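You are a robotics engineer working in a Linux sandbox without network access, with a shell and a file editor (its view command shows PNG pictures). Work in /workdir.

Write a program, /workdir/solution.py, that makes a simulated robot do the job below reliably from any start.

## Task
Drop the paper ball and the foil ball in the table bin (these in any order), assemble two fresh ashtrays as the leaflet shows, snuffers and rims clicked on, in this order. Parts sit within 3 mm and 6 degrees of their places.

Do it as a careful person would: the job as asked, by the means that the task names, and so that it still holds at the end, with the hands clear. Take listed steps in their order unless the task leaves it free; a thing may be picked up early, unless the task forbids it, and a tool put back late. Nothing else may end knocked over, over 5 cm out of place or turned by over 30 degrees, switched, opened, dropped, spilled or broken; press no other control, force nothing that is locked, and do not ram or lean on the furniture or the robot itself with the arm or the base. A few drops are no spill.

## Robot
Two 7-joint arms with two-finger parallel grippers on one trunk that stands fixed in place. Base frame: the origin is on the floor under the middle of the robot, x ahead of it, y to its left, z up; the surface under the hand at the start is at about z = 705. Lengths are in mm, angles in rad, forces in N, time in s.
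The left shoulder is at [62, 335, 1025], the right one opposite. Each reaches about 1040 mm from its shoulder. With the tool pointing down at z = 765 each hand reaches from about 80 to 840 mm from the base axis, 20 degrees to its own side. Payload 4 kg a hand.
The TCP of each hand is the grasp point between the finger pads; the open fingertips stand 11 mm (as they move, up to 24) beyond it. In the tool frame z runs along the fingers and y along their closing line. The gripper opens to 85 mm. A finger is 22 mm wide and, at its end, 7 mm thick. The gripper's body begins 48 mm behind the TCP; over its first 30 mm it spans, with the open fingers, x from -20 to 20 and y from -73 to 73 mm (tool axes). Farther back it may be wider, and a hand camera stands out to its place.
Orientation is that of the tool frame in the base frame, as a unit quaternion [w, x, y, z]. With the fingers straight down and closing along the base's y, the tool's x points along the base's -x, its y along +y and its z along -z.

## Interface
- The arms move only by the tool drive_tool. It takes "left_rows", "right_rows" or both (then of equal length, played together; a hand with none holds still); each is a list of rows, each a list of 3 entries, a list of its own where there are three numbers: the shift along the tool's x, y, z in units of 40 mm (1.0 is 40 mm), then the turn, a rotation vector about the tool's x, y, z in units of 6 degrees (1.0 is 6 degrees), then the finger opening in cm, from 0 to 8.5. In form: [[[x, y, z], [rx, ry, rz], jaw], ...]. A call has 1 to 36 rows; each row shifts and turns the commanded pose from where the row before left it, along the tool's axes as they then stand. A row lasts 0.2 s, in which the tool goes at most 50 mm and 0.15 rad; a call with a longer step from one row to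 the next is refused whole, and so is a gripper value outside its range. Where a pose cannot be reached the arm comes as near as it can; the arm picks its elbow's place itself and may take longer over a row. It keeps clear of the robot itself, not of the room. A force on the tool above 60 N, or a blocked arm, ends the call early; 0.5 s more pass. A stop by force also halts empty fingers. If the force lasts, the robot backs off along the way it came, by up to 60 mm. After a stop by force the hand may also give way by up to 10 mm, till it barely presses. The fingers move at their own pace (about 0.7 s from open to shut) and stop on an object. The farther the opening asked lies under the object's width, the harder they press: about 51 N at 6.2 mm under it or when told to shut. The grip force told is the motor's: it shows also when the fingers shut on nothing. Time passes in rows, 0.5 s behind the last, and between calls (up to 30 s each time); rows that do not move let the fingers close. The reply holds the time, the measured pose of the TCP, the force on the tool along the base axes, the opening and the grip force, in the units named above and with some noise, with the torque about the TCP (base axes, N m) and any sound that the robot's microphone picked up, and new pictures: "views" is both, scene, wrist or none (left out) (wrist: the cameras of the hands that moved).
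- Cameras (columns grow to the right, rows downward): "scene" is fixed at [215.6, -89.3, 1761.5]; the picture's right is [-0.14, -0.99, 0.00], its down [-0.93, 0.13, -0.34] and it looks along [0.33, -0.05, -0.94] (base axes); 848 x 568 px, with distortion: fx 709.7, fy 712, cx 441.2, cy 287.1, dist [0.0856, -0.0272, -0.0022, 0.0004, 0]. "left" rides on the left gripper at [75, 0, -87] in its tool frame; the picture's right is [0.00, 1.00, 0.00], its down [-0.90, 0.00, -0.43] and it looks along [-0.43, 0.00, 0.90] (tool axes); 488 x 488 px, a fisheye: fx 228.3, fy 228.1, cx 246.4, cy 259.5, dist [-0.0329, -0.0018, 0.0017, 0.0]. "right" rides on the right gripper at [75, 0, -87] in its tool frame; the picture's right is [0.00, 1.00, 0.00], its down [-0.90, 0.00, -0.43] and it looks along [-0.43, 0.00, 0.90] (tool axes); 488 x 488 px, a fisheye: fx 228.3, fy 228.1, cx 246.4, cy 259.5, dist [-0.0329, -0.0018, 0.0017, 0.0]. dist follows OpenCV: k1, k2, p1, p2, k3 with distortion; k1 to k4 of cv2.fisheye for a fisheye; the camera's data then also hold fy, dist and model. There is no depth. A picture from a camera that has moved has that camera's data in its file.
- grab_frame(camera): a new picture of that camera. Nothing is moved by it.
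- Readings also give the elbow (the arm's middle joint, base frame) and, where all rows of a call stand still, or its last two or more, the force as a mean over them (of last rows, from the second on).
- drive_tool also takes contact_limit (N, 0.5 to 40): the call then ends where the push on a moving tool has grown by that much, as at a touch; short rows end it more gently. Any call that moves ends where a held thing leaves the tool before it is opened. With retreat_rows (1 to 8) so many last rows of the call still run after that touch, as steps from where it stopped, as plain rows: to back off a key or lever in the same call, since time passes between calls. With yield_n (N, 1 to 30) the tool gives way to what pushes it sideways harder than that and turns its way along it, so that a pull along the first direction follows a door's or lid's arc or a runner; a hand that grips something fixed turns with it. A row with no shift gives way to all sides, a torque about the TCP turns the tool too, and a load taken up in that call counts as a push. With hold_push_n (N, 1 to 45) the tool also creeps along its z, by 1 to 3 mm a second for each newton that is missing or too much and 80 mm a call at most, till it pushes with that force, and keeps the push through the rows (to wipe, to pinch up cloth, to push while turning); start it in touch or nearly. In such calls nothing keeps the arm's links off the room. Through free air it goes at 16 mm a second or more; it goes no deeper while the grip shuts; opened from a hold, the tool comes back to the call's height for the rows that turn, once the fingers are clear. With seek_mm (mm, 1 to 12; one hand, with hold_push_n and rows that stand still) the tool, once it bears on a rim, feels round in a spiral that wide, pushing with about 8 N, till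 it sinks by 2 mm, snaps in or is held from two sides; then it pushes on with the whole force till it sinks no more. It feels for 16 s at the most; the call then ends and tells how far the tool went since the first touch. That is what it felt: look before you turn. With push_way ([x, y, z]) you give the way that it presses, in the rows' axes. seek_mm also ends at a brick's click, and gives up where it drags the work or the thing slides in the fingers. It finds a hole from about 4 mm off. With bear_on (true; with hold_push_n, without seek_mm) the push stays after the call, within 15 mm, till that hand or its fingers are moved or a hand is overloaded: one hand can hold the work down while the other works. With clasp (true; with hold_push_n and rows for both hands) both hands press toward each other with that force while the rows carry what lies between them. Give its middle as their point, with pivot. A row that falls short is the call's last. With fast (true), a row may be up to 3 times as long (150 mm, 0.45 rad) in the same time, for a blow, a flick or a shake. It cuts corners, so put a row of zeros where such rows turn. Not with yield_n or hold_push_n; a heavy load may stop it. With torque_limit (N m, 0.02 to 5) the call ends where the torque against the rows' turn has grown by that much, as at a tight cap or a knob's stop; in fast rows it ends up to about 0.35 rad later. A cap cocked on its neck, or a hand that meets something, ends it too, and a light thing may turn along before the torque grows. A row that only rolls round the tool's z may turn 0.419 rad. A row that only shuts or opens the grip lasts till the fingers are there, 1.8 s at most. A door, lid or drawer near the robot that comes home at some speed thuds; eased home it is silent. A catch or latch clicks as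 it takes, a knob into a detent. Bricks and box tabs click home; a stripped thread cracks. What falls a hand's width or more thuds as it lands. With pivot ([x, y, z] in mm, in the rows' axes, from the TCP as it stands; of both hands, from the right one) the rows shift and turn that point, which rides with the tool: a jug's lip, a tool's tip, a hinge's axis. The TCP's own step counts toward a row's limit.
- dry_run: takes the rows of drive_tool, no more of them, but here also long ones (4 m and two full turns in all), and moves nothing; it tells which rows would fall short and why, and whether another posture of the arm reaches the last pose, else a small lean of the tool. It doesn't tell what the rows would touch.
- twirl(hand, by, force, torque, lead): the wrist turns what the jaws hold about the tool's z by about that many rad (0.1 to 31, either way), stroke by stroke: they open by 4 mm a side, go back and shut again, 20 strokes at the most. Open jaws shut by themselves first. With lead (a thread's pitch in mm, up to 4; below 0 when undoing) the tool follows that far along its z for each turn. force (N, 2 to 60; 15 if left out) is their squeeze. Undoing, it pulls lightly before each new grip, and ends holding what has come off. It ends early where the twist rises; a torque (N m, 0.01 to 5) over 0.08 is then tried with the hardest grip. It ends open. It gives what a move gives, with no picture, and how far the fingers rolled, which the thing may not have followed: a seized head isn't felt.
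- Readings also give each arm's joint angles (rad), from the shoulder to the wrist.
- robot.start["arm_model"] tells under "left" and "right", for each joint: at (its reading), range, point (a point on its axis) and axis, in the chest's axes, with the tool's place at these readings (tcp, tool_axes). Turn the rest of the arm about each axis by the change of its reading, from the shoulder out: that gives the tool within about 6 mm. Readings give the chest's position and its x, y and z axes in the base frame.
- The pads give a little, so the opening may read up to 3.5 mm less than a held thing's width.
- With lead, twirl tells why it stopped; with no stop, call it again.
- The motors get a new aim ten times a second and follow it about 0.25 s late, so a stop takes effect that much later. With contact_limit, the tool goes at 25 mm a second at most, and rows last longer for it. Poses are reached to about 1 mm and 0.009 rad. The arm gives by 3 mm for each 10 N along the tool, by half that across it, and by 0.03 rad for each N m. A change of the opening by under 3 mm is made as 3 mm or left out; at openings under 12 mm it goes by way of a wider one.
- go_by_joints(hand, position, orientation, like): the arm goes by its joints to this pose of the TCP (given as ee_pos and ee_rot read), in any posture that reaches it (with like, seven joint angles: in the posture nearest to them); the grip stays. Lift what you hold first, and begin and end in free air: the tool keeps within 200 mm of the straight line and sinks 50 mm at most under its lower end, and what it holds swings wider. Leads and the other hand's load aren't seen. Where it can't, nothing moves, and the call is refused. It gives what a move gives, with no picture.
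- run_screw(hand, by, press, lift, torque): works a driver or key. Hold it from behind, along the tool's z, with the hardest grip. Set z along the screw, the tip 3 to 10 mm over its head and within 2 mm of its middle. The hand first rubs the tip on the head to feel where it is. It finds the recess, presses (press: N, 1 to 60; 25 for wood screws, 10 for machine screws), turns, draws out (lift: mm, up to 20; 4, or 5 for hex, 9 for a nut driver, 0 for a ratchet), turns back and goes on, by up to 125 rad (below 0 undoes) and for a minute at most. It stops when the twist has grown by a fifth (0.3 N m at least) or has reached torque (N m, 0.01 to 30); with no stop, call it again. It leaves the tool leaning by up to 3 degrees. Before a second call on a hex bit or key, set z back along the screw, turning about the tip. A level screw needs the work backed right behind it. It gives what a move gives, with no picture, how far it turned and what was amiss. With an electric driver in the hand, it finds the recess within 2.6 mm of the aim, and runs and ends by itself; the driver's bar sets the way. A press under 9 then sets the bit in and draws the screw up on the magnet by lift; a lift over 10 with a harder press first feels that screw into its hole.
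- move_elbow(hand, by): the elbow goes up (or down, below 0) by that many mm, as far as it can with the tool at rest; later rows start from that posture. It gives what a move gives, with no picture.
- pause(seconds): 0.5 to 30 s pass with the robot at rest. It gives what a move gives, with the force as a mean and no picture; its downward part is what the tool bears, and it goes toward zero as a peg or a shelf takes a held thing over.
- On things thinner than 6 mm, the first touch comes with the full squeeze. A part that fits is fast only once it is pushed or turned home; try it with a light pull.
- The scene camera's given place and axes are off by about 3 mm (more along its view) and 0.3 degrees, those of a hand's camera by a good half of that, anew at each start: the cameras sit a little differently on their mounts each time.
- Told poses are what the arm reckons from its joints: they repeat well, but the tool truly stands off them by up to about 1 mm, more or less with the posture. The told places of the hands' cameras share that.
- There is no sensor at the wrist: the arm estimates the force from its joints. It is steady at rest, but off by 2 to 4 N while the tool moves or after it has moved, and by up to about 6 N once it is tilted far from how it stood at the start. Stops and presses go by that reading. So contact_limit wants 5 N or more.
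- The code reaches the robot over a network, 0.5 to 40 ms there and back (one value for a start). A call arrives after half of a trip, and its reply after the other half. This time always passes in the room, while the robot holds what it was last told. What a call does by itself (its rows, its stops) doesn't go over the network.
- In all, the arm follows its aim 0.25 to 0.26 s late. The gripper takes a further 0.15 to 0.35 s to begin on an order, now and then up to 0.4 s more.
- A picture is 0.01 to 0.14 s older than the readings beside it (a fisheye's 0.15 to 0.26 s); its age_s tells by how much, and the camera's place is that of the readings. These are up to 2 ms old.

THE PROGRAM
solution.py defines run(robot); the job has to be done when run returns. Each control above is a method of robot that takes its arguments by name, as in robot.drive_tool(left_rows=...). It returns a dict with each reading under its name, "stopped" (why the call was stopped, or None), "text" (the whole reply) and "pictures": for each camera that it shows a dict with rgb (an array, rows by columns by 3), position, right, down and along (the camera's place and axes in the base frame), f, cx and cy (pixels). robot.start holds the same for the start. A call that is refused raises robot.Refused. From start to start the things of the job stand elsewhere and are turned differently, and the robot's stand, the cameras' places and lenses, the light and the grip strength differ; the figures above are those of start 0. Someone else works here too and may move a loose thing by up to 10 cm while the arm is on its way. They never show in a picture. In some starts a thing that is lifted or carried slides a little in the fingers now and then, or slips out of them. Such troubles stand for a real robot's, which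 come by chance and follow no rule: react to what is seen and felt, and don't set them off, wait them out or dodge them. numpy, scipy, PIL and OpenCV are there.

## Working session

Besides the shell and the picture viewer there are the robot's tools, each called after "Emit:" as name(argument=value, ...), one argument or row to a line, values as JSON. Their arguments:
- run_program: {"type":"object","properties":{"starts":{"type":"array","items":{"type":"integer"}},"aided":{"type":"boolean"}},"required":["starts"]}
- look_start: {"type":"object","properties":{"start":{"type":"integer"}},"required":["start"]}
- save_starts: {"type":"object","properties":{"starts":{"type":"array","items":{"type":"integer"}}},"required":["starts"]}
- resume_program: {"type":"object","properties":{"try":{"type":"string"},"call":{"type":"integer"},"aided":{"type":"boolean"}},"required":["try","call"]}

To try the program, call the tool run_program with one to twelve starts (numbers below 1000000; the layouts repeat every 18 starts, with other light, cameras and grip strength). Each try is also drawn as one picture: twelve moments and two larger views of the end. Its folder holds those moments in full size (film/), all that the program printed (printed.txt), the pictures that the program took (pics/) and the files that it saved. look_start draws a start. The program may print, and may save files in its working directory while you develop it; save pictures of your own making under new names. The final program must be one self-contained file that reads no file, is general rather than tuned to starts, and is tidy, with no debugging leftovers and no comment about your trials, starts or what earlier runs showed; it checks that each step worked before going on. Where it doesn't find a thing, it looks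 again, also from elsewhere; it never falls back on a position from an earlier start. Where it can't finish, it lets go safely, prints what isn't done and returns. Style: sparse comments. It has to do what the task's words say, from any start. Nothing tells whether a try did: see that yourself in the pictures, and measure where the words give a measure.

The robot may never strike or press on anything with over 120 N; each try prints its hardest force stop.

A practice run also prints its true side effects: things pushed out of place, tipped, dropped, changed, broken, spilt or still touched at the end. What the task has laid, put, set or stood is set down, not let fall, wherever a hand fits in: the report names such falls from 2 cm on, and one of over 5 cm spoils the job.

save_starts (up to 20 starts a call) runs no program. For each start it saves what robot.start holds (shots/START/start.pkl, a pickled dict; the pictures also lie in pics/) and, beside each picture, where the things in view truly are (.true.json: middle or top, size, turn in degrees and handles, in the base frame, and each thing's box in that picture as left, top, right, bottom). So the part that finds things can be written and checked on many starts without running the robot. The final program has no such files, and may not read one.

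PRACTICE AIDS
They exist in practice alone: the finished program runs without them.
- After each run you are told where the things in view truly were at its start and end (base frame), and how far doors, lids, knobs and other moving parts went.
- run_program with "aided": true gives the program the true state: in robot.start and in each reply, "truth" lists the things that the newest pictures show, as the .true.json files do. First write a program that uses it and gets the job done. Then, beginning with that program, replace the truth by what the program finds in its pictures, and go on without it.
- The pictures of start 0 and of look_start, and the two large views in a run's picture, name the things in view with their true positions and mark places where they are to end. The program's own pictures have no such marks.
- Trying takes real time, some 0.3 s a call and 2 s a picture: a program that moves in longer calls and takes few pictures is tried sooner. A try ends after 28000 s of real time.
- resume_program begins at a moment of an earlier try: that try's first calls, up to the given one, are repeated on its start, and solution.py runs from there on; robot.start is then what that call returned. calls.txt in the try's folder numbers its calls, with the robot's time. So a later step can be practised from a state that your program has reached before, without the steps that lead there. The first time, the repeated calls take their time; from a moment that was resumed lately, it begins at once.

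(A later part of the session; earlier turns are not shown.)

View /workdir/view/m0.png

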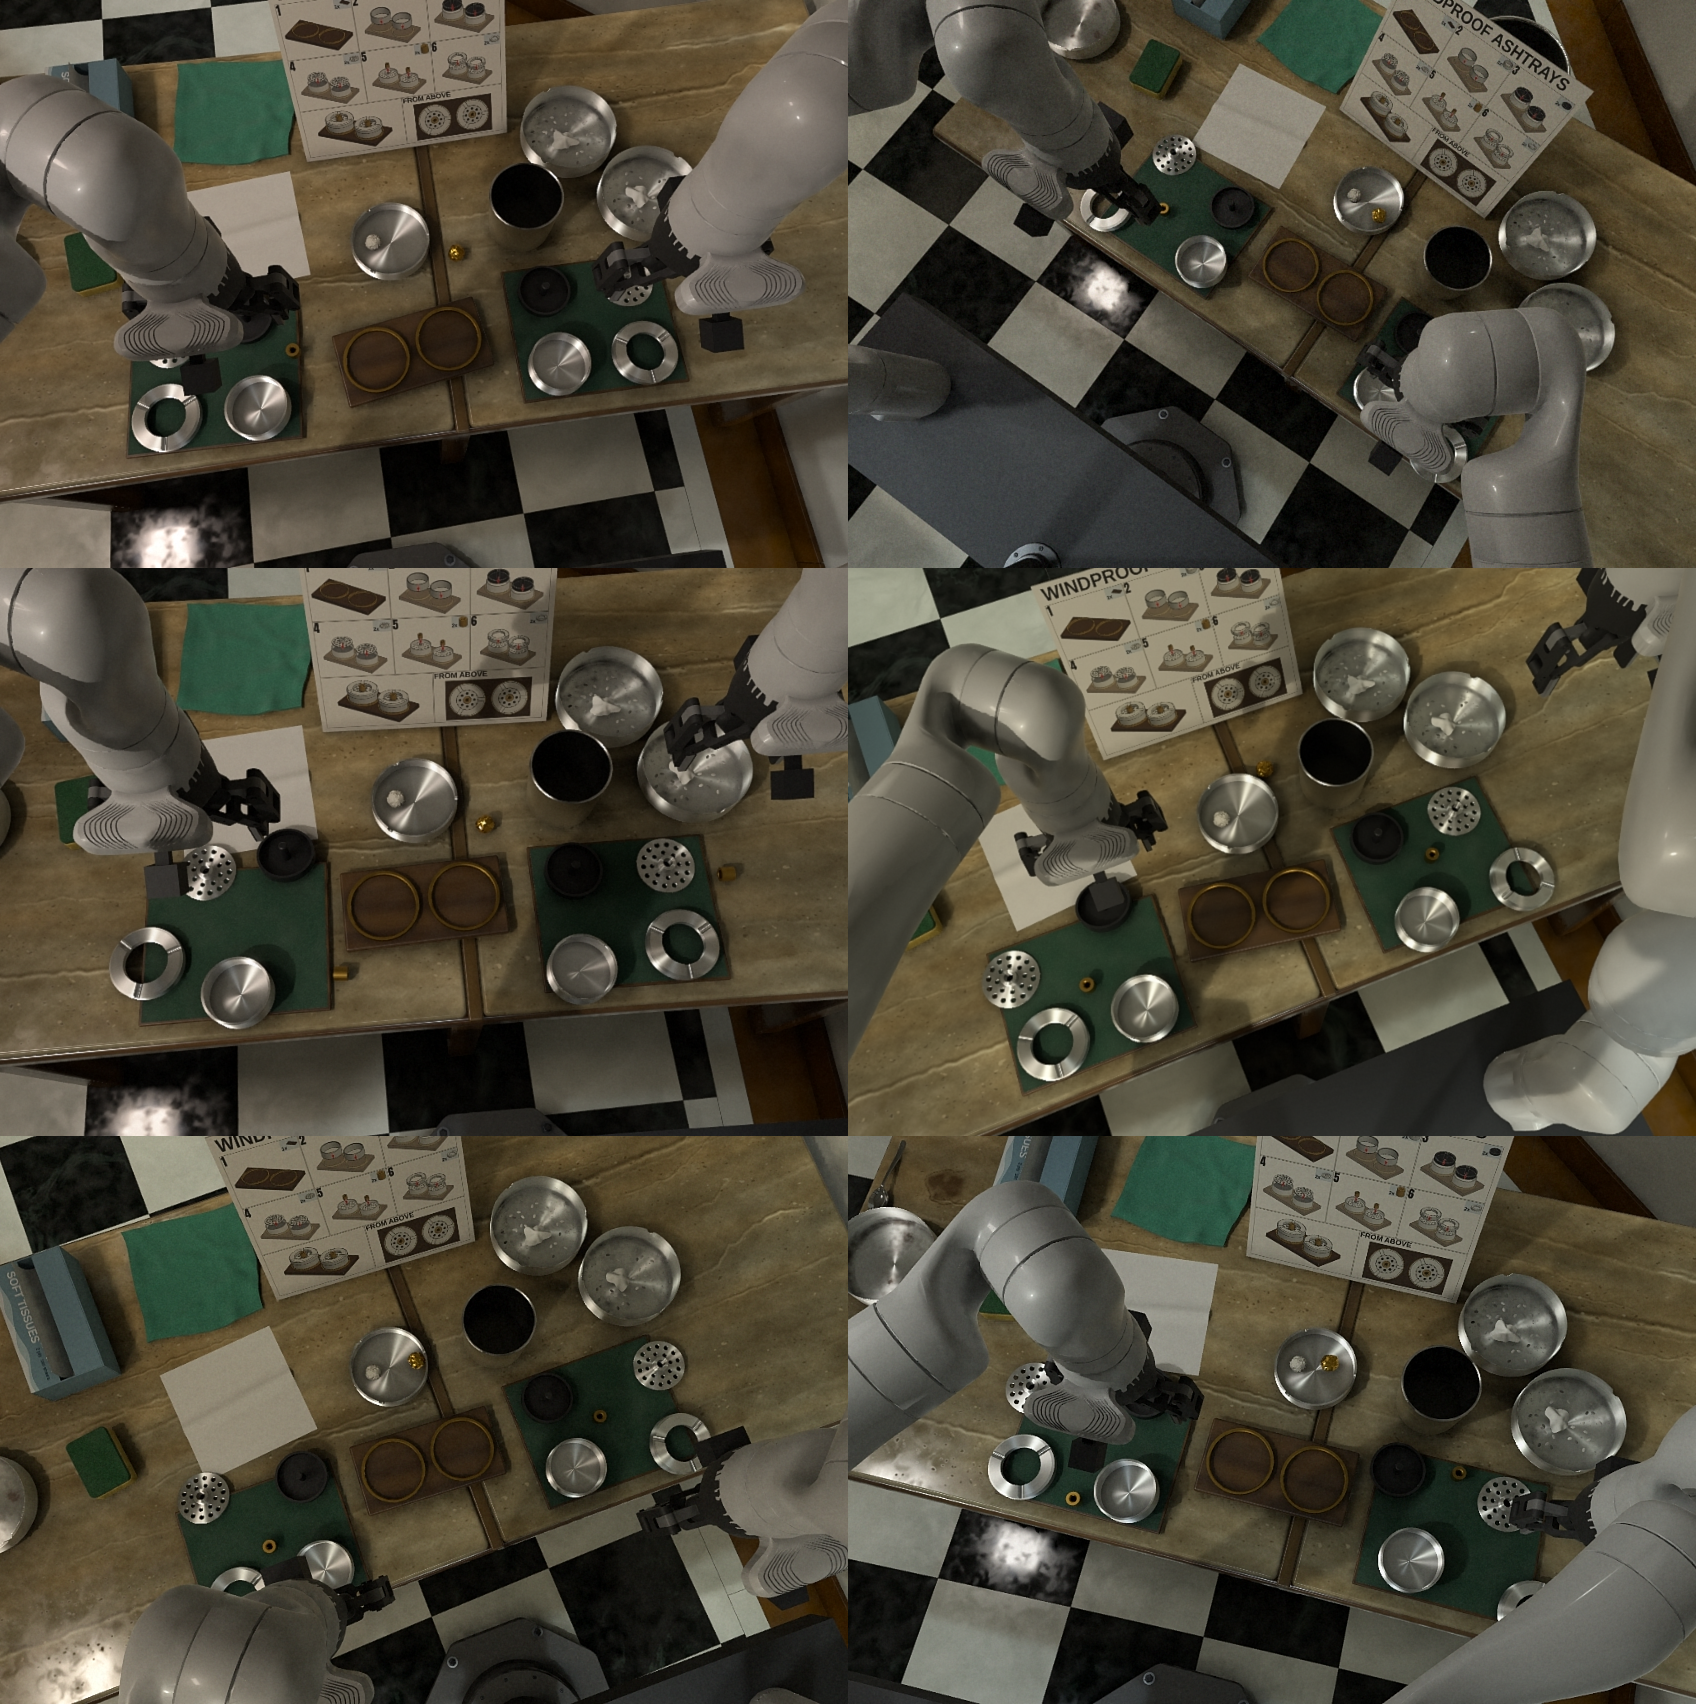

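View /workdir/view/leaf.png

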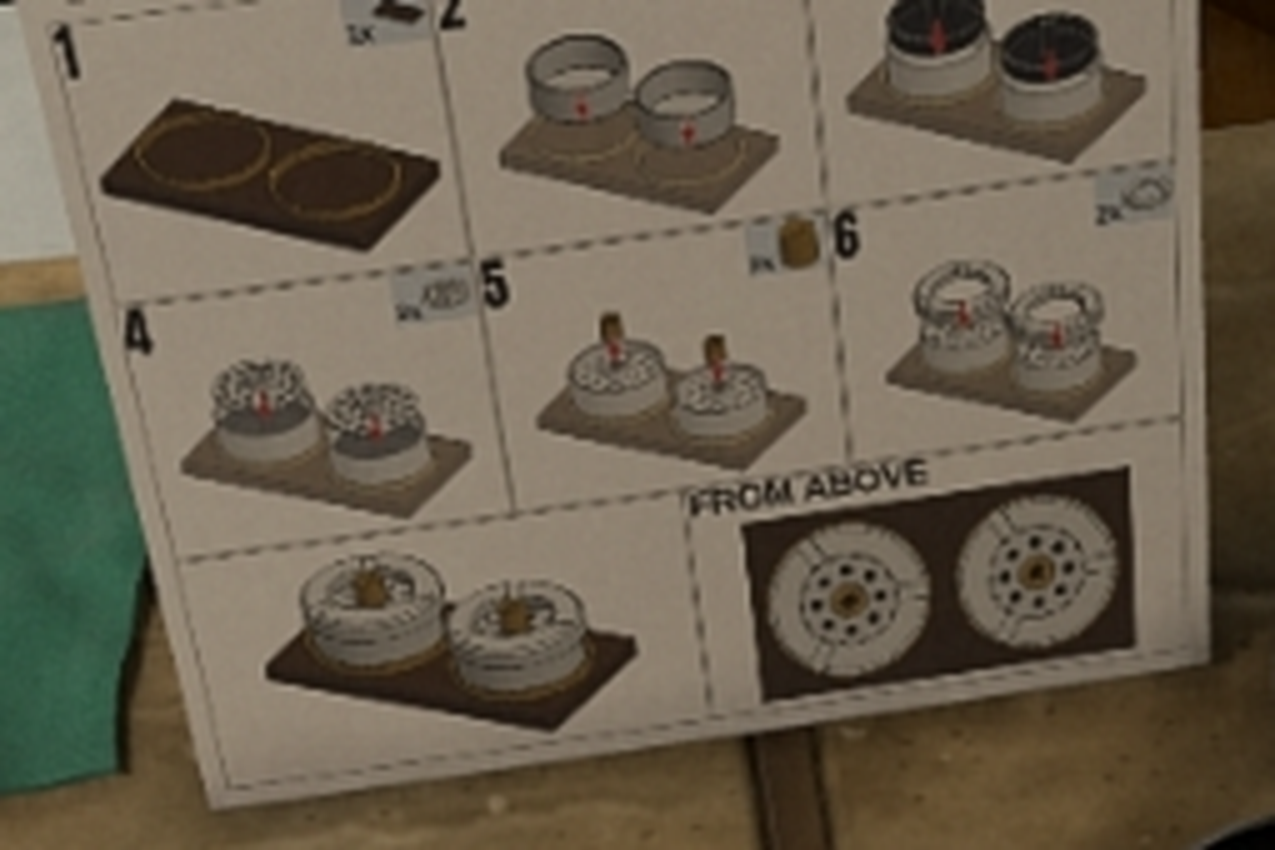

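```bash
cd /workdir; cat > dev/truth.py <<'E'
import json,sys
def truth(s):
    out=[]
    for c in ('scene','left','right'):
        for t in json.load(open(f'/workdir/shots/{s}/pics/000_{c}.true.json'))['things']:
            if not any(o['name']==t['name'] and o.get('centre')==t.get('centre') for o in out): out.append(t)
    return out
if __name__=='__main__':
    for s in map(int,sys.argv[1:]):
        print('START',s)
        for t in sorted(truth(s),key=lambda t:t['name']):
            if 'size' not in t: print('   ??',t); continue
            print('  ',t['name'].split()[-1] if 'ball' not in t['name'] else t['name'],[int(v) for v in t['centre']],int(t['yaw']),('tilt %d'%t['tilt']) if t['tilt'] else '',{k:v for k,v in t.items() if k not in('name','centre','size','yaw','tilt','foot_top_z','box')} or '',end=';')
        print()
E
python3 dev/truth.py $(seq 0 17)
```

```text
START 0
   stand [493, -90, 716] -81  ;   liner [577, 154, 731] 0  ;   liner [558, -302, 731] -90  ;   snuffer [515, 87, 722] 88  ;   snuffer [517, -513, 714] -4 tilt 90 ;   foil ball [643, -178, 716] -17  ;   board [496, 205, 709] -92  ;   board [498, -368, 709] -90  ;   rim [443, 273, 720] 178  ;   rim [443, -434, 720] 180  ;   paper ball [677, -50, 720] -92  ;   dish [436, 141, 730] -92  ;   dish [440, -302, 730] -90  ;   grate [558, 269, 720] -92  ;   grate [558, -434, 720] -90  ;   bin [683, -288, 755] -87  ;
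START 1
   stand [581, -104, 716] -87  ;   liner [608, 102, 731] -90  ;   liner [601, -299, 731] -91  ;   snuffer [534, 201, 722] -15  ;   snuffer [544, -364, 722] 179  ;   foil ball [748, -127, 720] 45  ;   board [540, -364, 709] -91  ;   board [548, 168, 709] -90  ;   rim [483, 292, 719] 174 tilt 8 ;   rim [452, -430, 720] -158  ;   paper ball [755, -70, 720] -76  ;   dish [493, 85, 730] -15  ;   dish [483, -297, 730] -91  ;   grate [633, 252, 720] 44  ;   grate [599, -431, 720] -91  ;   bin [726, -280, 755] -86  ;
START 2
   stand [480, 110, 716] -88  ;   liner [565, 299, 730] 169 tilt 10 ;   liner [508, -102, 731] -90  ;   snuffer [390, 228, 714] 175 tilt 90 ;   snuffer [489, -316, 714] 0 tilt 90 ;   foil ball [591, 13, 716] -47  ;   board [448, -168, 709] -90  ;   rim [424, 483, 720] 169  ;   rim [393, -234, 720] 180  ;   paper ball [639, 138, 720] -98  ;   ?? {'name': 'paper scrap', 'centre': [654.0, -287.0, 715.0], 'corners': [[646.0, -304.0, 710.0], [670.0, -294.0, 712.0], [661.0, -267.0, 717.0], [632.0, -286.0, 711.0]], 'top_z': 720.0, 'own_corners': [[661.0, -267.0, 717.0], [633.0, -283.0, 709.0], [648.0, -304.0, 710.0], [671.0, -288.0, 710.0]], 'lies_open': 1.0, 'box': [669, 193, 696, 216]}
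   dish [372, 360, 730] 103  ;   dish [367, -92, 730] 54  ;   grate [548, 410, 720] 163  ;   grate [508, -234, 720] -90  ;   bin [629, -103, 755] -86  ;
START 3
   stand [420, -97, 716] 81  ;   liner [509, 114, 731] 93 tilt 11 ;   liner [458, -302, 731] -90  ;   snuffer [402, 168, 722] -180  ;   snuffer [402, -368, 722] -180  ;   foil ball [633, -186, 716] 102  ;   board [398, 168, 709] -90  ;   rim [343, 234, 720] -180  ;   rim [321, -479, 719] -128 tilt 8 ;   paper ball [575, -94, 720] -90  ;   ?? {'name': 'paper tissue', 'centre': [625.0, 160.0, 706.0], 'corners': [[541.0, 56.0, 706.0], [729.0, 75.0, 706.0], [709.0, 264.0, 706.0], [521.0, 245.0, 705.0]], 'top_z': 710.0, 'own_corners': [[709.0, 264.0, 706.0], [521.0, 245.0, 705.0], [541.0, 56.0, 706.0], [729.0, 75.0, 706.0]], 'lies_open': 1.0, 'box': [130, 236, 289, 364]}
   dish [340, 102, 730] -90  ;   dish [313, -317, 730] -46  ;   grate [453, 267, 720] -8  ;   grate [458, -434, 720] -90  ;   bin [579, -279, 755] -85  ;
START 4
   stand [581, 8, 716] -93  ;   liner [624, 201, 731] -160  ;   liner [608, -202, 731] -90  ;   snuffer [540, 278, 722] 180  ;   snuffer [552, -268, 722] 180  ;   foil ball [739, -30, 720] 25  ;   board [536, 278, 709] -90  ;   board [548, -268, 709] -90  ;   rim [481, 344, 720] 180  ;   rim [469, -372, 719] -180 tilt 8 ;   paper ball [744, 41, 720] -90  ;   dish [478, 212, 730] -90  ;   dish [490, -202, 730] -90  ;   grate [648, 354, 719] -69 tilt 10 ;   grate [597, -390, 720] 85  ;   bin [732, -162, 755] -91  ;
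START 5
   stand [573, -100, 716] -90  ;   liner [641, 121, 731] 162  ;   liner [617, -271, 731] 86  ;   snuffer [461, 174, 722] -117  ;   snuffer [633, -358, 722] -22  ;   foil ball [756, -136, 720] 127  ;   board [548, -368, 709] -90  ;   board [548, 168, 709] -90  ;   rim [489, 263, 720] -160  ;   rim [462, -496, 718] -123 tilt 6 ;   paper ball [742, -91, 720] -90  ;   dish [490, 102, 730] -90  ;   dish [493, -315, 730] 20  ;   grate [608, 290, 720] -5  ;   grate [608, -434, 720] -90  ;   bin [734, -298, 755] -88  ;
START 6
   stand [448, 16, 716] -97  ;   liner [512, 220, 731] -87  ;   liner [508, -202, 731] -90  ;   snuffer [376, 282, 722] -80  ;   snuffer [368, -296, 722] 2  ;   foil ball [576, -89, 716] -28  ;   board [448, -268, 709] -90  ;   rim [388, 389, 720] -7  ;   rim [392, -387, 720] 156  ;   paper ball [639, 35, 720] -97  ;   ?? {'name': 'paper scrap', 'centre': [654.0, -387.0, 715.0], 'corners': [[646.0, -404.0, 710.0], [670.0, -394.0, 712.0], [661.0, -367.0, 717.0], [632.0, -386.0, 711.0]], 'top_z': 720.0, 'own_corners': [[661.0, -367.0, 717.0], [633.0, -383.0, 709.0], [648.0, -404.0, 710.0], [671.0, -388.0, 710.0]], 'lies_open': 1.0}
   dish [395, 215, 730] -87  ;   dish [358, -186, 730] 99  ;   grate [509, 393, 720] -63  ;   grate [508, -334, 720] -90  ;   bin [638, -185, 755] -90  ;
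START 7
   stand [570, -54, 716] -90  ;   liner [646, 134, 731] 19  ;   liner [608, -252, 731] -90  ;   snuffer [602, 364, 714] 177 tilt 90 ;   snuffer [552, -318, 722] 180  ;   foil ball [697, -42, 716] 22  ;   board [548, -318, 709] -90  ;   board [548, 218, 709] -90  ;   rim [469, 316, 719] -51 tilt 8 ;   rim [465, -411, 720] -139 tilt 8 ;   paper ball [753, -66, 720] -90  ;   dish [490, 152, 730] -90  ;   dish [490, -252, 730] -90  ;   grate [644, 273, 720] -87  ;   grate [608, -384, 720] -90  ;   bin [730, -255, 755] -91  ;
START 8
   stand [379, -99, 716] -91  ;   liner [458, 102, 731] -90  ;   liner [458, -302, 731] -90  ;   snuffer [402, 168, 722] 180  ;   snuffer [402, -368, 722] 180  ;   foil ball [505, -161, 720] -105  ;   board [398, -368, 709] -90  ;   rim [343, 234, 720] 180  ;   rim [343, -434, 720] 180  ;   paper ball [530, -97, 720] -91  ;   ?? {'name': 'paper scrap', 'centre': [604.0, -487.0, 715.0], 'corners': [[596.0, -504.0, 710.0], [620.0, -494.0, 712.0], [611.0, -467.0, 717.0], [582.0, -486.0, 711.0]], 'top_z': 720.0, 'own_corners': [[611.0, -467.0, 717.0], [583.0, -483.0, 709.0], [598.0, -504.0, 710.0], [621.0, -488.0, 710.0]], 'lies_open': 1.0, 'box': [621, 170, 641, 192]}
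   dish [340, 102, 730] -90  ;   dish [335, -285, 730] -15  ;   grate [489, 213, 720] -143  ;   grate [458, -434, 720] -90  ;   bin [588, -285, 755] -90  ;
START 9
   stand [572, -44, 716] -94  ;   liner [618, 166, 731] 18  ;   liner [624, -226, 731] -79  ;   snuffer [492, 221, 722] -100  ;   snuffer [626, -301, 722] 150  ;   foil ball [718, -93, 720] 50  ;   board [539, 215, 709] -89  ;   board [548, -318, 709] -90  ;   rim [483, 319, 720] -81  ;   rim [493, -384, 720] 180  ;   paper ball [723, -37, 720] -79  ;   dish [482, 148, 730] -89  ;   dish [490, -252, 730] -90  ;   grate [650, 314, 719] -37 tilt 10 ;   grate [608, -384, 720] -90  ;   bin [738, -235, 755] -90  ;
START 10
   stand [529, 44, 716] 52  ;   liner [604, 256, 731] -94  ;   liner [608, -152, 731] -90  ;   snuffer [632, 468, 714] 0 tilt 90 ;   snuffer [490, -230, 722] -38  ;   foil ball [674, -41, 716] -80  ;   board [548, -218, 709] -90  ;   rim [475, 433, 719] 109 tilt 8 ;   rim [476, -312, 720] 103  ;   paper ball [738, 88, 720] -71  ;   ?? {'name': 'paper scrap', 'centre': [754.0, -337.0, 715.0], 'corners': [[746.0, -354.0, 710.0], [770.0, -344.0, 712.0], [761.0, -317.0, 717.0], [732.0, -336.0, 711.0]], 'top_z': 720.0, 'own_corners': [[761.0, -317.0, 717.0], [733.0, -333.0, 709.0], [748.0, -355.0, 710.0], [771.0, -338.0, 710.0]], 'lies_open': 1.0, 'box': [427, 107, 444, 120]}
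   dish [454, 265, 730] 95  ;   dish [490, -152, 730] -90  ;   grate [614, 388, 720] -94  ;   grate [608, -284, 720] -90  ;   bin [727, -145, 755] -90  ;
START 11
   stand [514, 44, 716] -85  ;   liner [590, 321, 731] 75  ;   liner [558, -152, 731] -90  ;   snuffer [565, 170, 714] 160 tilt 90 ;   snuffer [502, -218, 722] 180  ;   foil ball [707, 12, 720] -109  ;   board [498, -218, 709] -90  ;   board [498, 318, 709] -90  ;   rim [416, 441, 718] 120 tilt 7 ;   rim [412, -293, 720] -116  ;   paper ball [676, 68, 720] -94  ;   dish [426, 229, 730] -13  ;   dish [440, -152, 730] -90  ;   grate [558, 447, 719] 113 tilt 11 ;   grate [558, -284, 720] -90  ;   bin [680, -143, 755] -95  ;
START 12
   stand [428, -5, 716] -90  ;   liner [532, 221, 731] -31  ;   liner [491, -201, 731] -165  ;   snuffer [452, 268, 722] 180  ;   snuffer [533, -273, 722] 12  ;   foil ball [565, -34, 720] 19  ;   board [441, -287, 709] -87  ;   rim [402, 370, 720] 27  ;   rim [371, -400, 719] 4 tilt 8 ;   paper ball [577, 14, 720] -77  ;   ashtray [583, -11, 717] -77  ;   dish [390, 202, 730] -90  ;   dish [379, -224, 730] -87  ;   grate [546, 355, 720] 61  ;   grate [498, -393, 720] 2  ;   bin [631, -167, 755] -86  ;
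START 13
   ashtray [748, -497, 724] -166  ;   stand [573, -100, 716] -90  ;   liner [646, 94, 731] -60  ;   liner [602, -293, 731] -91  ;   snuffer [552, 168, 722] 180  ;   snuffer [544, -358, 722] 179  ;   foil ball [783, -187, 716] 36  ;   board [540, -358, 709] -91  ;   rim [467, 221, 720] -113  ;   rim [477, -452, 720] -118  ;   paper ball [767, -60, 720] -91  ;   dish [522, 88, 730] -95  ;   dish [484, -291, 730] -91  ;   grate [613, 256, 720] -77  ;   grate [599, -425, 720] -91  ;   bin [720, -286, 755] -91  ;
START 14
   stand [523, -109, 716] -90  ;   liner [662, 99, 730] 146 tilt 10 ;   liner [604, -304, 731] -89  ;   snuffer [465, 175, 722] -46  ;   snuffer [549, -371, 722] -179  ;   foil ball [691, -120, 716] -163  ;   board [548, 168, 709] -90  ;   board [545, -371, 709] -89  ;   rim [486, 300, 719] 15 tilt 8 ;   rim [478, -468, 720] -26  ;   paper ball [752, -122, 720] -58  ;   dish [490, 102, 730] -90  ;   dish [486, -305, 730] -89  ;   grate [640, 287, 720] -178  ;   grate [605, -436, 720] -89  ;   bin [730, -309, 755] -89  ;
START 15
   stand [400, 4, 716] -90  ;   liner [458, 202, 731] -90  ;   liner [454, -191, 731] -91  ;   snuffer [437, 410, 714] -5 tilt 90 ;   snuffer [368, -273, 722] -140  ;   foil ball [647, 19, 716] 167  ;   board [398, 268, 709] -90  ;   board [393, -256, 709] -91  ;   rim [328, 331, 720] -68  ;   rim [316, -386, 718] -3 tilt 7 ;   paper ball [559, 10, 720] -101  ;   dish [340, 202, 730] -90  ;   dish [336, -190, 730] -91  ;   grate [505, 314, 720] 160 tilt 11 ;   grate [452, -323, 720] -91  ;   bin [574, -200, 755] -93  ;
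START 16
   stand [454, 46, 716] -96  ;   liner [508, 252, 731] -90  ;   liner [496, -153, 731] -91  ;   snuffer [468, 349, 722] 49  ;   snuffer [440, -219, 722] 179  ;   foil ball [657, 23, 720] -58  ;   board [436, -219, 709] -91  ;   board [448, 318, 709] -90  ;   rim [385, 435, 720] -178 tilt 9 ;   rim [355, -313, 720] 33 tilt 8 ;   paper ball [629, 67, 720] -58  ;   dish [390, 252, 730] -90  ;   dish [367, -142, 730] 86  ;   grate [554, 370, 720] 22 tilt 11 ;   grate [495, -285, 720] -91  ;   bin [621, -132, 755] -88  ;
START 17
   stand [557, -52, 716] -88  ;   liner [605, 137, 731] 154  ;   liner [608, -252, 731] -90  ;   snuffer [583, 214, 722] -176  ;   snuffer [506, -340, 722] 53  ;   foil ball [777, -87, 720] -61  ;   board [548, -318, 709] -90  ;   board [536, 222, 709] -89  ;   rim [454, 351, 718] 149 tilt 7 ;   rim [493, -439, 720] -1  ;   paper ball [751, -42, 720] -61  ;   dish [474, 140, 730] 86  ;   dish [490, -252, 730] -90  ;   grate [642, 289, 720] -88 tilt 11 ;   grate [608, -384, 720] -90  ;   bin [729, -235, 755] -92  ;
```

View /workdir/view/m1.png

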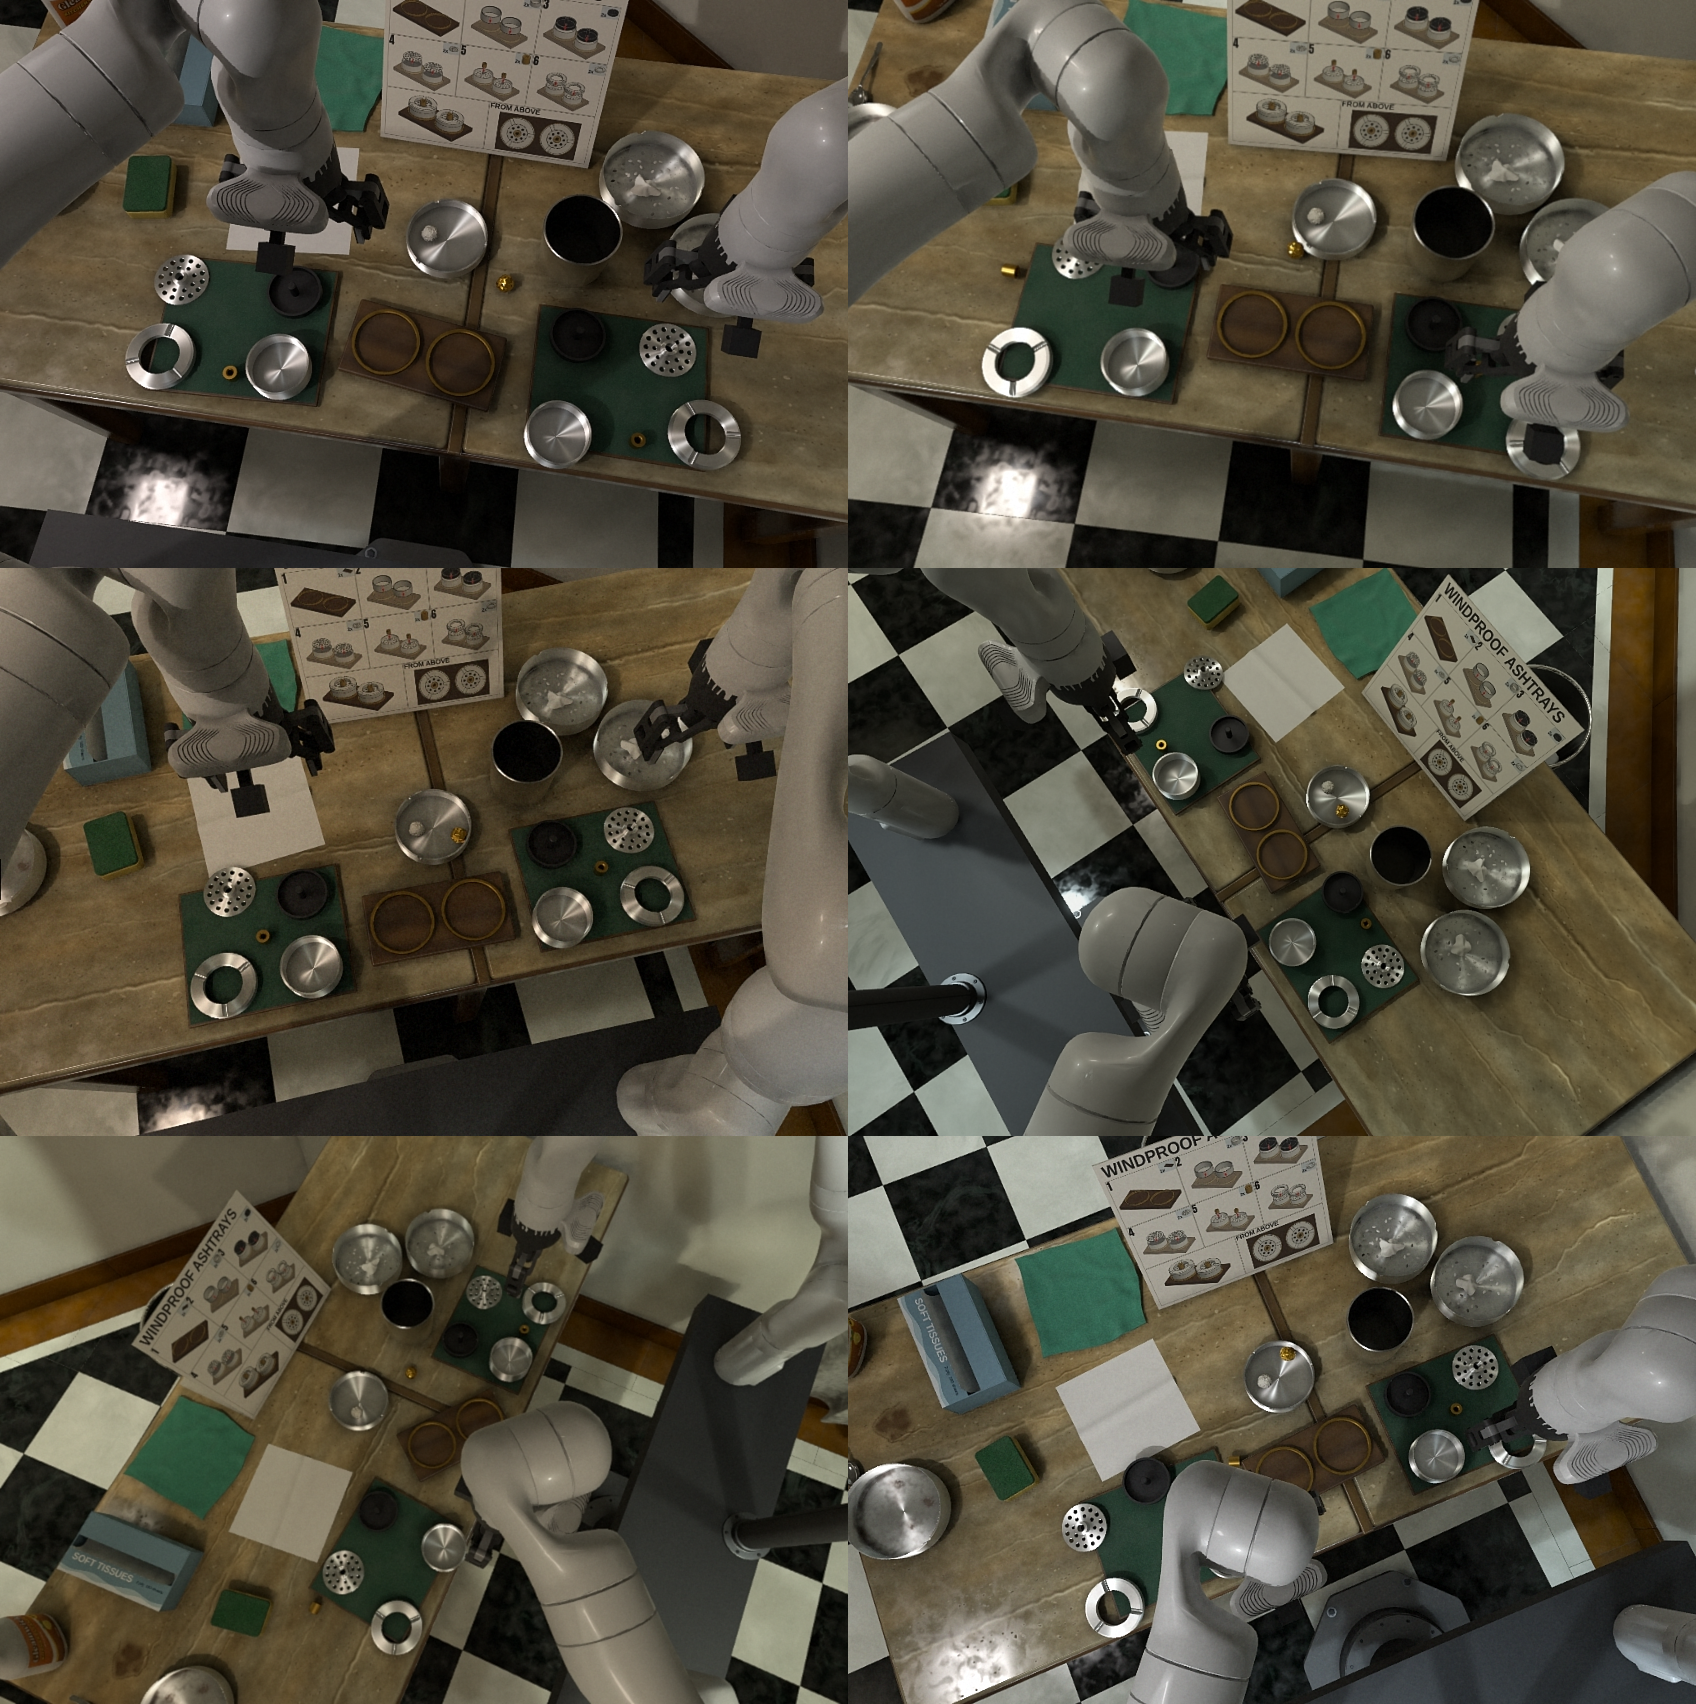

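View /workdir/view/m2.png

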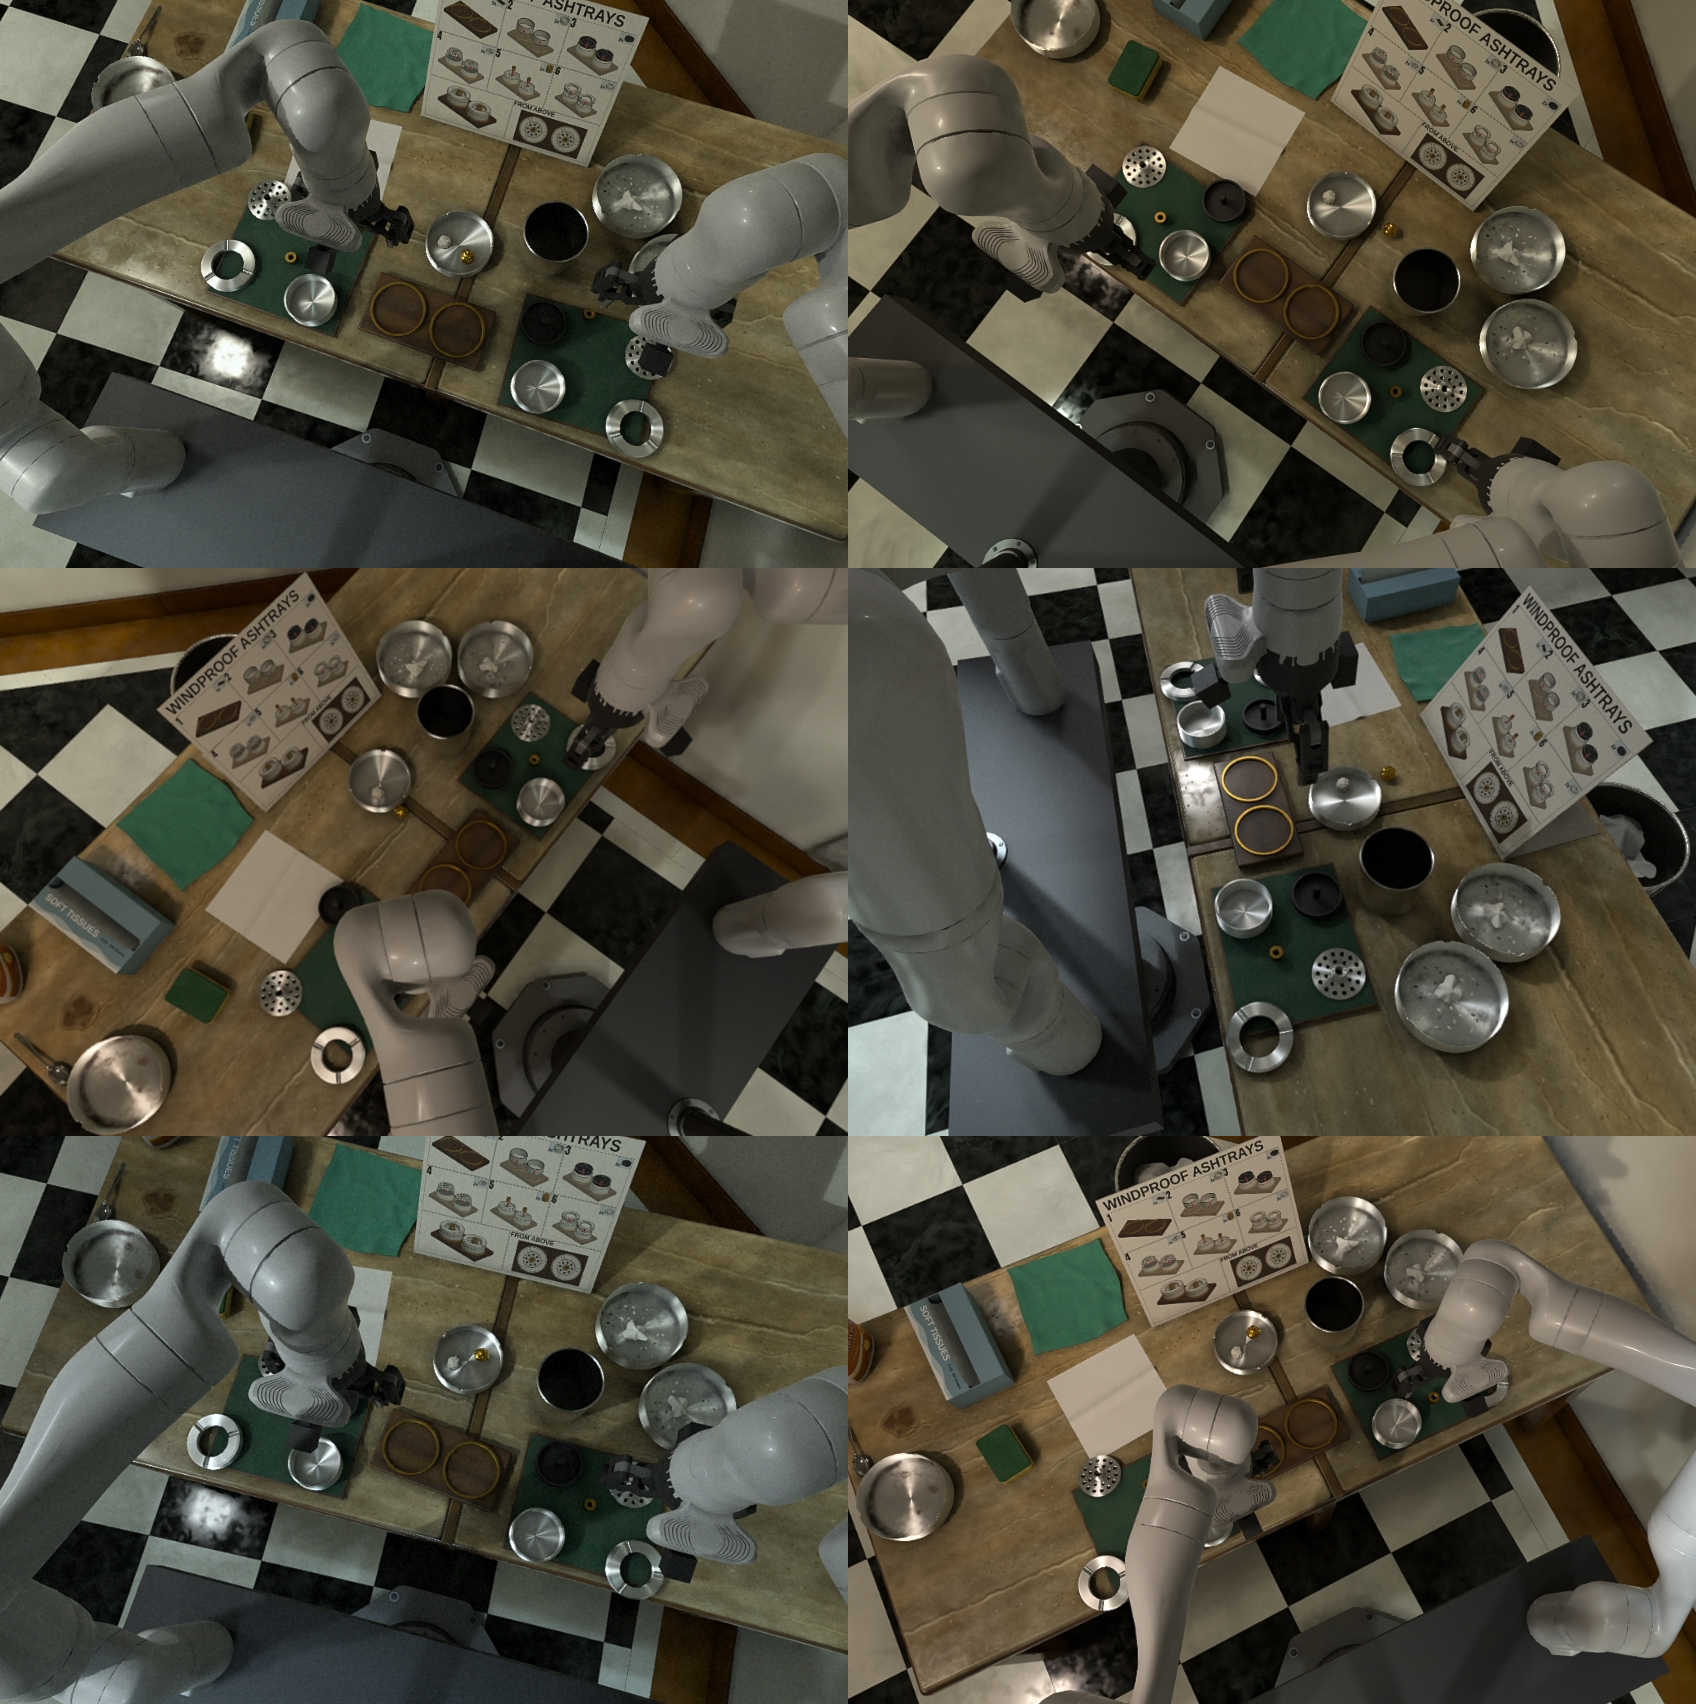

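```bash
cd /workdir; cat > dev/lib0.py <<'E'
import numpy as np, cv2, pickle, os, time
from scipy.spatial.transform import Rotation as Rot
np.set_printoptions(precision=2, suppress=True, linewidth=160)
DOWN=np.diag([-1.,1.,-1.])
def Rz(a): return Rot.from_rotvec([0,0,np.radians(a)]).as_matrix()
def Ry(a): return Rot.from_rotvec([0,np.radians(a),0]).as_matrix()
def Rx(a): return Rot.from_rotvec([np.radians(a),0,0]).as_matrix()
def q2R(q): return Rot.from_quat([q[1],q[2],q[3],q[0]]).as_matrix()
class Arm:
    def __init__(s,robot,side):
        s.robot=robot; s.side=side; s.r=robot.start; s.jaw=min(85,s.r[side+'_grip_width'])
        s.p,s.R=s.pose()
    def pose(s): return np.array(s.r[s.side+'_ee_pos'],float), q2R(s.r[s.side+'_ee_rot'])
    def show(s,tag=''):
        r=s.r;h=s.side;p,R=s.pose()
        print(tag,'t',r['time'],'p',p,'dp',p-s.p,'dR',np.degrees(Rot.from_matrix(R@s.R.T).as_rotvec()),'F',r[h+'_ft_force'],'M',r[h+'_moment'],'w',r[h+'_grip_width'],r[h+'_grip_force'],'stop',r['stopped'],{k:v for k,v in r.items() if not k.startswith(('left','right','chest')) and k not in('text','pictures','truth','time','stopped')})
    def go(s,p=None,R=None,jaw=None,step=45,turn=.14,still=0,**kw):
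        p=s.p if p is None else np.array(p,float); R=s.R if R is None else R
        if jaw is not None: s.jaw=jaw
        rv=Rot.from_matrix(s.R.T@R).as_rotvec()
        n=int(max(1,np.ceil(np.linalg.norm(p-s.p)/step),np.ceil(np.linalg.norm(rv)/turn)))
        rows=[]
        for i in range(n):
            Ri=s.R@Rot.from_rotvec(rv*i/n).as_matrix()
            rows.append([(Ri.T@(p-s.p)/n/40).tolist(),(np.degrees(rv)/n/6).tolist(),s.jaw/10])
        rows+=[[[0,0,0],[0,0,0],s.jaw/10]]*still
        for k in range(0,len(rows),36):
            s.r=s.robot.drive_tool(**{s.side+'_rows':rows[k:k+36]},**kw)
            if s.r['stopped']: break
        s.p,s.R=p,R
        return s.r
    def sync(s): s.p,s.R=s.pose()
    def snap(s,name,cam=None):
        r=s.robot.grab_frame(camera=cam or s.side)
        pickle.dump(r,open(name+'.pkl','wb'))
        return r
E
cat dev/lib0.py > solution.py; cat >> solution.py <<'E'
def run(robot):
    print(os.getcwd(), os.listdir('.'), os.path.exists('/workdir/dev'))
    L=Arm(robot,'left');A=Arm(robot,'right')
    print([t for t in robot.start['truth'] if 'goal' in t['name'] or 'stand' in t['name']])
    L.go([350,450,1000],DOWN);L.show()
    A.go([560,-302,790],DOWN,still=1);A.show();r=A.snap('liner_top');print(r.keys(), r['text'])
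    A.go([560,-434,770],DOWN,still=1);A.show();A.snap('grate_top')
    A.go([470,-434,770],DOWN,still=1);A.show();A.snap('rim_top')
    A.go([470,-302,790],DOWN,still=1);A.show();A.snap('dish_top')
    A.go([530,-140,790],DOWN,still=1);A.show();A.snap('stand_top')
    A.go([560,-140,900],DOWN)
    A.go([740,-150,880],Ry(-25)@DOWN,still=1);A.show();A.snap('leaflet')
    A.go([500,-500,900],DOWN)
    A.go([517,-530,755],DOWN,still=1);A.show();A.snap('snuf_a')
    A.go([517,-530,755],Rz(90)@DOWN,still=1);A.show();A.snap('snuf_b');print(A.r['right_joint angles'])
    A.go([517,-530,755],Rz(-80)@DOWN,still=1);A.show();print(A.r['right_joint angles'])
    A.go([517,-530,755],Rz(-179)@DOWN,still=1);A.show();A.snap('snuf_c');print(A.r['right_joint angles'])
    A.go([450,-530,900],Rz(-90)@DOWN)
    A.go([300,-400,900],DOWN)
    A.go([340,-370,745],Ry(-35)@DOWN,still=1);A.show();A.snap('side_a')
    A.go([300,-450,1000],DOWN);A.show()
    A.snap('scene','scene')
    print(robot.dry_run(right_rows=[[[0,0,1],[0,0,0],8.5],[[-20,0,0],[0,0,0],8.5]]))
E
```

```text
(no output)
```

Emit:
run_program(
  starts=[0],
  aided=true,
)

```text
start 0: the program ran to its end; ended at 41 s after 29 calls; force stops 0; side effects: none; picture: runs/002_start0/film.png
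truly, at the start (base frame, mm): paper ball middle [677.0, -50.0, 720.0], turned -92.0 degrees; table bin middle [683.0, -288.0, 755.0], turned -87.0 degrees; foil ball middle [643.0, -178.0, 716.0], turned -17.0 degrees; ashtray stand middle [493.0, -90.0, 716.0], turned -81.0 degrees; steel dish middle [436.0, 141.0, 730.0], turned -92.0 degrees; black liner middle [577.0, 154.0, 731.0], turned 0.0 degrees; steel grate middle [558.0, 269.0, 720.0], turned -92.0 degrees; steel dish middle [440.0, -302.0, 730.0], turned -90.0 degrees; black liner middle [558.0, -302.0, 731.0], turned -90.0 degrees; steel grate middle [558.0, -434.0, 720.0], turned -90.0 degrees; brass snuffer middle [515.0, 87.0, 722.0], turned 88.0 degrees; notched rim middle [443.0, 273.0, 720.0], turned 178.0 degrees; brass snuffer middle [517.0, -513.0, 714.0], turned -4.0 degrees; notched rim middle [443.0, -434.0, 720.0], turned 180.0 degrees; green parts board middle [496.0, 205.0, 709.0], turned -92.0 degrees; green parts board middle [498.0, -368.0, 709.0], turned -90.0 degrees
truly, at the end (base frame, mm): paper ball middle [677.0, -50.0, 720.0], turned -92.0 degrees; table bin middle [683.0, -288.0, 755.0], turned -87.0 degrees; foil ball middle [643.0, -178.0, 716.0], turned -17.0 degrees; ashtray stand middle [493.0, -90.0, 716.0], turned -81.0 degrees; steel dish middle [436.0, 141.0, 730.0], turned -92.0 degrees; black liner middle [577.0, 154.0, 731.0], turned 0.0 degrees; steel grate middle [558.0, 269.0, 720.0], turned -92.0 degrees; steel dish middle [440.0, -302.0, 730.0], turned -90.0 degrees; black liner middle [558.0, -302.0, 731.0], turned -90.0 degrees; steel grate middle [558.0, -434.0, 720.0], turned -90.0 degrees; brass snuffer middle [515.0, 87.0, 722.0], turned 88.0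 degrees; notched rim middle [443.0, 273.0, 720.0], turned 178.0 degrees; brass snuffer middle [517.0, -513.0, 714.0], turned -4.0 degrees; notched rim middle [443.0, -434.0, 720.0], turned 180.0 degrees; green parts board middle [498.0, -368.0, 709.0], turned -90.0 degrees; green parts board middle [496.0, 205.0, 709.0], turned -92.0 degrees
last pose from here)', 'right hand would fall short': 'row 2 (row 2: joint 4 at its end (1 is at the shoulder); short by 395.0 mm and 0.0 rad; no clear posture reaches the last pose from here)', 'truth': [{'name': 'paper ball', 'centre': [677.0, -50.0, 720.0], 'size': [28.0, 26.0, 23.0], 'yaw': -92.0, 'tilt': 0, 'foot_top_z': [709.0, 732.0]}, {'name': 'table bin', 'centre': [683.0, -288.0, 755.0], 'size': [112.0, 109.0, 100.0], 'yaw': -87.0, 'tilt': 0, 'foot_top_z': [705.0, 805.0]}, {'name': 'foil ball', 'centre': [643.0, -178.0, 716.0], 'size': [28.0, 26.0, 23.0], 'yaw': -17.0, 'tilt': 0, 'foot_top_z': [705.0, 728.0]}, {'name': 'ashtray stand', 'centre': [493.0, -90.0, 716.0], 'size': [226.0, 114.0, 23.0], 'yaw': -81.0, 'tilt': 0, 'foot_top_z': [705.0, 728.0]}, {'name': 'steel dish', 'centre': [436.0, 141.0, 730.0], 'size': [88.0, 88.0, 34.0], 'yaw': -92.0, 'tilt': 0, 'foot_top_z': [713.0, 747.0]}, {'name': 'black liner', 'centre': [577.0, 154.0, 731.0], 'size': [80.0, 80.0, 37.0], 'yaw': 0.0, 'tilt': 0, 'foot_top_z': [713.0, 750.0]}, {'name': 'steel grate', 'centre': [558.0, 269.0, 720.0], 'size': [80.0, 80.0, 14.0], 'yaw': -92.0, 'tilt': 0, 'foot_top_z': [713.0, 727.0]}, {'name': 'steel dish', 'centre': [440.0, -302.0, 730.0], 'size': [88.0, 88.0, 34.0], 'yaw': -90.0, 'tilt': 0, 'foot_top_z': [713.0, 747.0]}, {'name': 'black liner', 'centre': [558.0, -302.0, 731.0], 'size': [80.0, 80.0, 37.0], 'yaw': -90.0, 'tilt': 0, 'foot_top_z':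 [713.0, 750.0]}, {'name': 'steel grate', 'centre': [558.0, -434.0, 720.0], 'size': [80.0, 80.0, 14.0], 'yaw': -90.0, 'tilt': 0, 'foot_top_z': [713.0, 727.0]}, {'name': 'brass snuffer', 'centre': [515.0, 87.0, 722.0], 'size': [20.0, 19.0, 18.0], 'yaw': 88.0, 'tilt': 0, 'foot_top_z': [713.0, 731.0]}, {'name': 'notched rim', 'centre': [443.0, 273.0, 720.0], 'size': [95.0, 95.0, 15.0], 'yaw': 178.0, 'tilt': 0, 'foot_top_z': [713.0, 728.0]}, {'name': 'brass snuffer', 'centre': [517.0, -513.0, 714.0], 'size': [20.0, 19.0, 18.0], 'yaw': -4.0, 'tilt': 90, 'foot_top_z': [705.0, 724.0]}, {'name': 'notched rim', 'centre': [443.0, -434.0, 720.0], 'size': [95.0, 95.0, 15.0], 'yaw': 180.0, 'tilt': 0, 'foot_top_z': [713.0, 728.0]}, {'name': 'green parts board', 'centre': [498.0, -368.0, 709.0], 'size': [250.0, 210.0, 8.0], 'yaw': -90.0, 'tilt': 0, 'foot_top_z': [705.0, 713.0]}, {'name': 'green parts board', 'centre': [496.0, 205.0, 709.0], 'size': [250.0, 210.0, 8.0], 'yaw': -92.0, 'tilt': 0, 'foot_top_z': [705.0, 713.0]}], 'pictures': {}}
```

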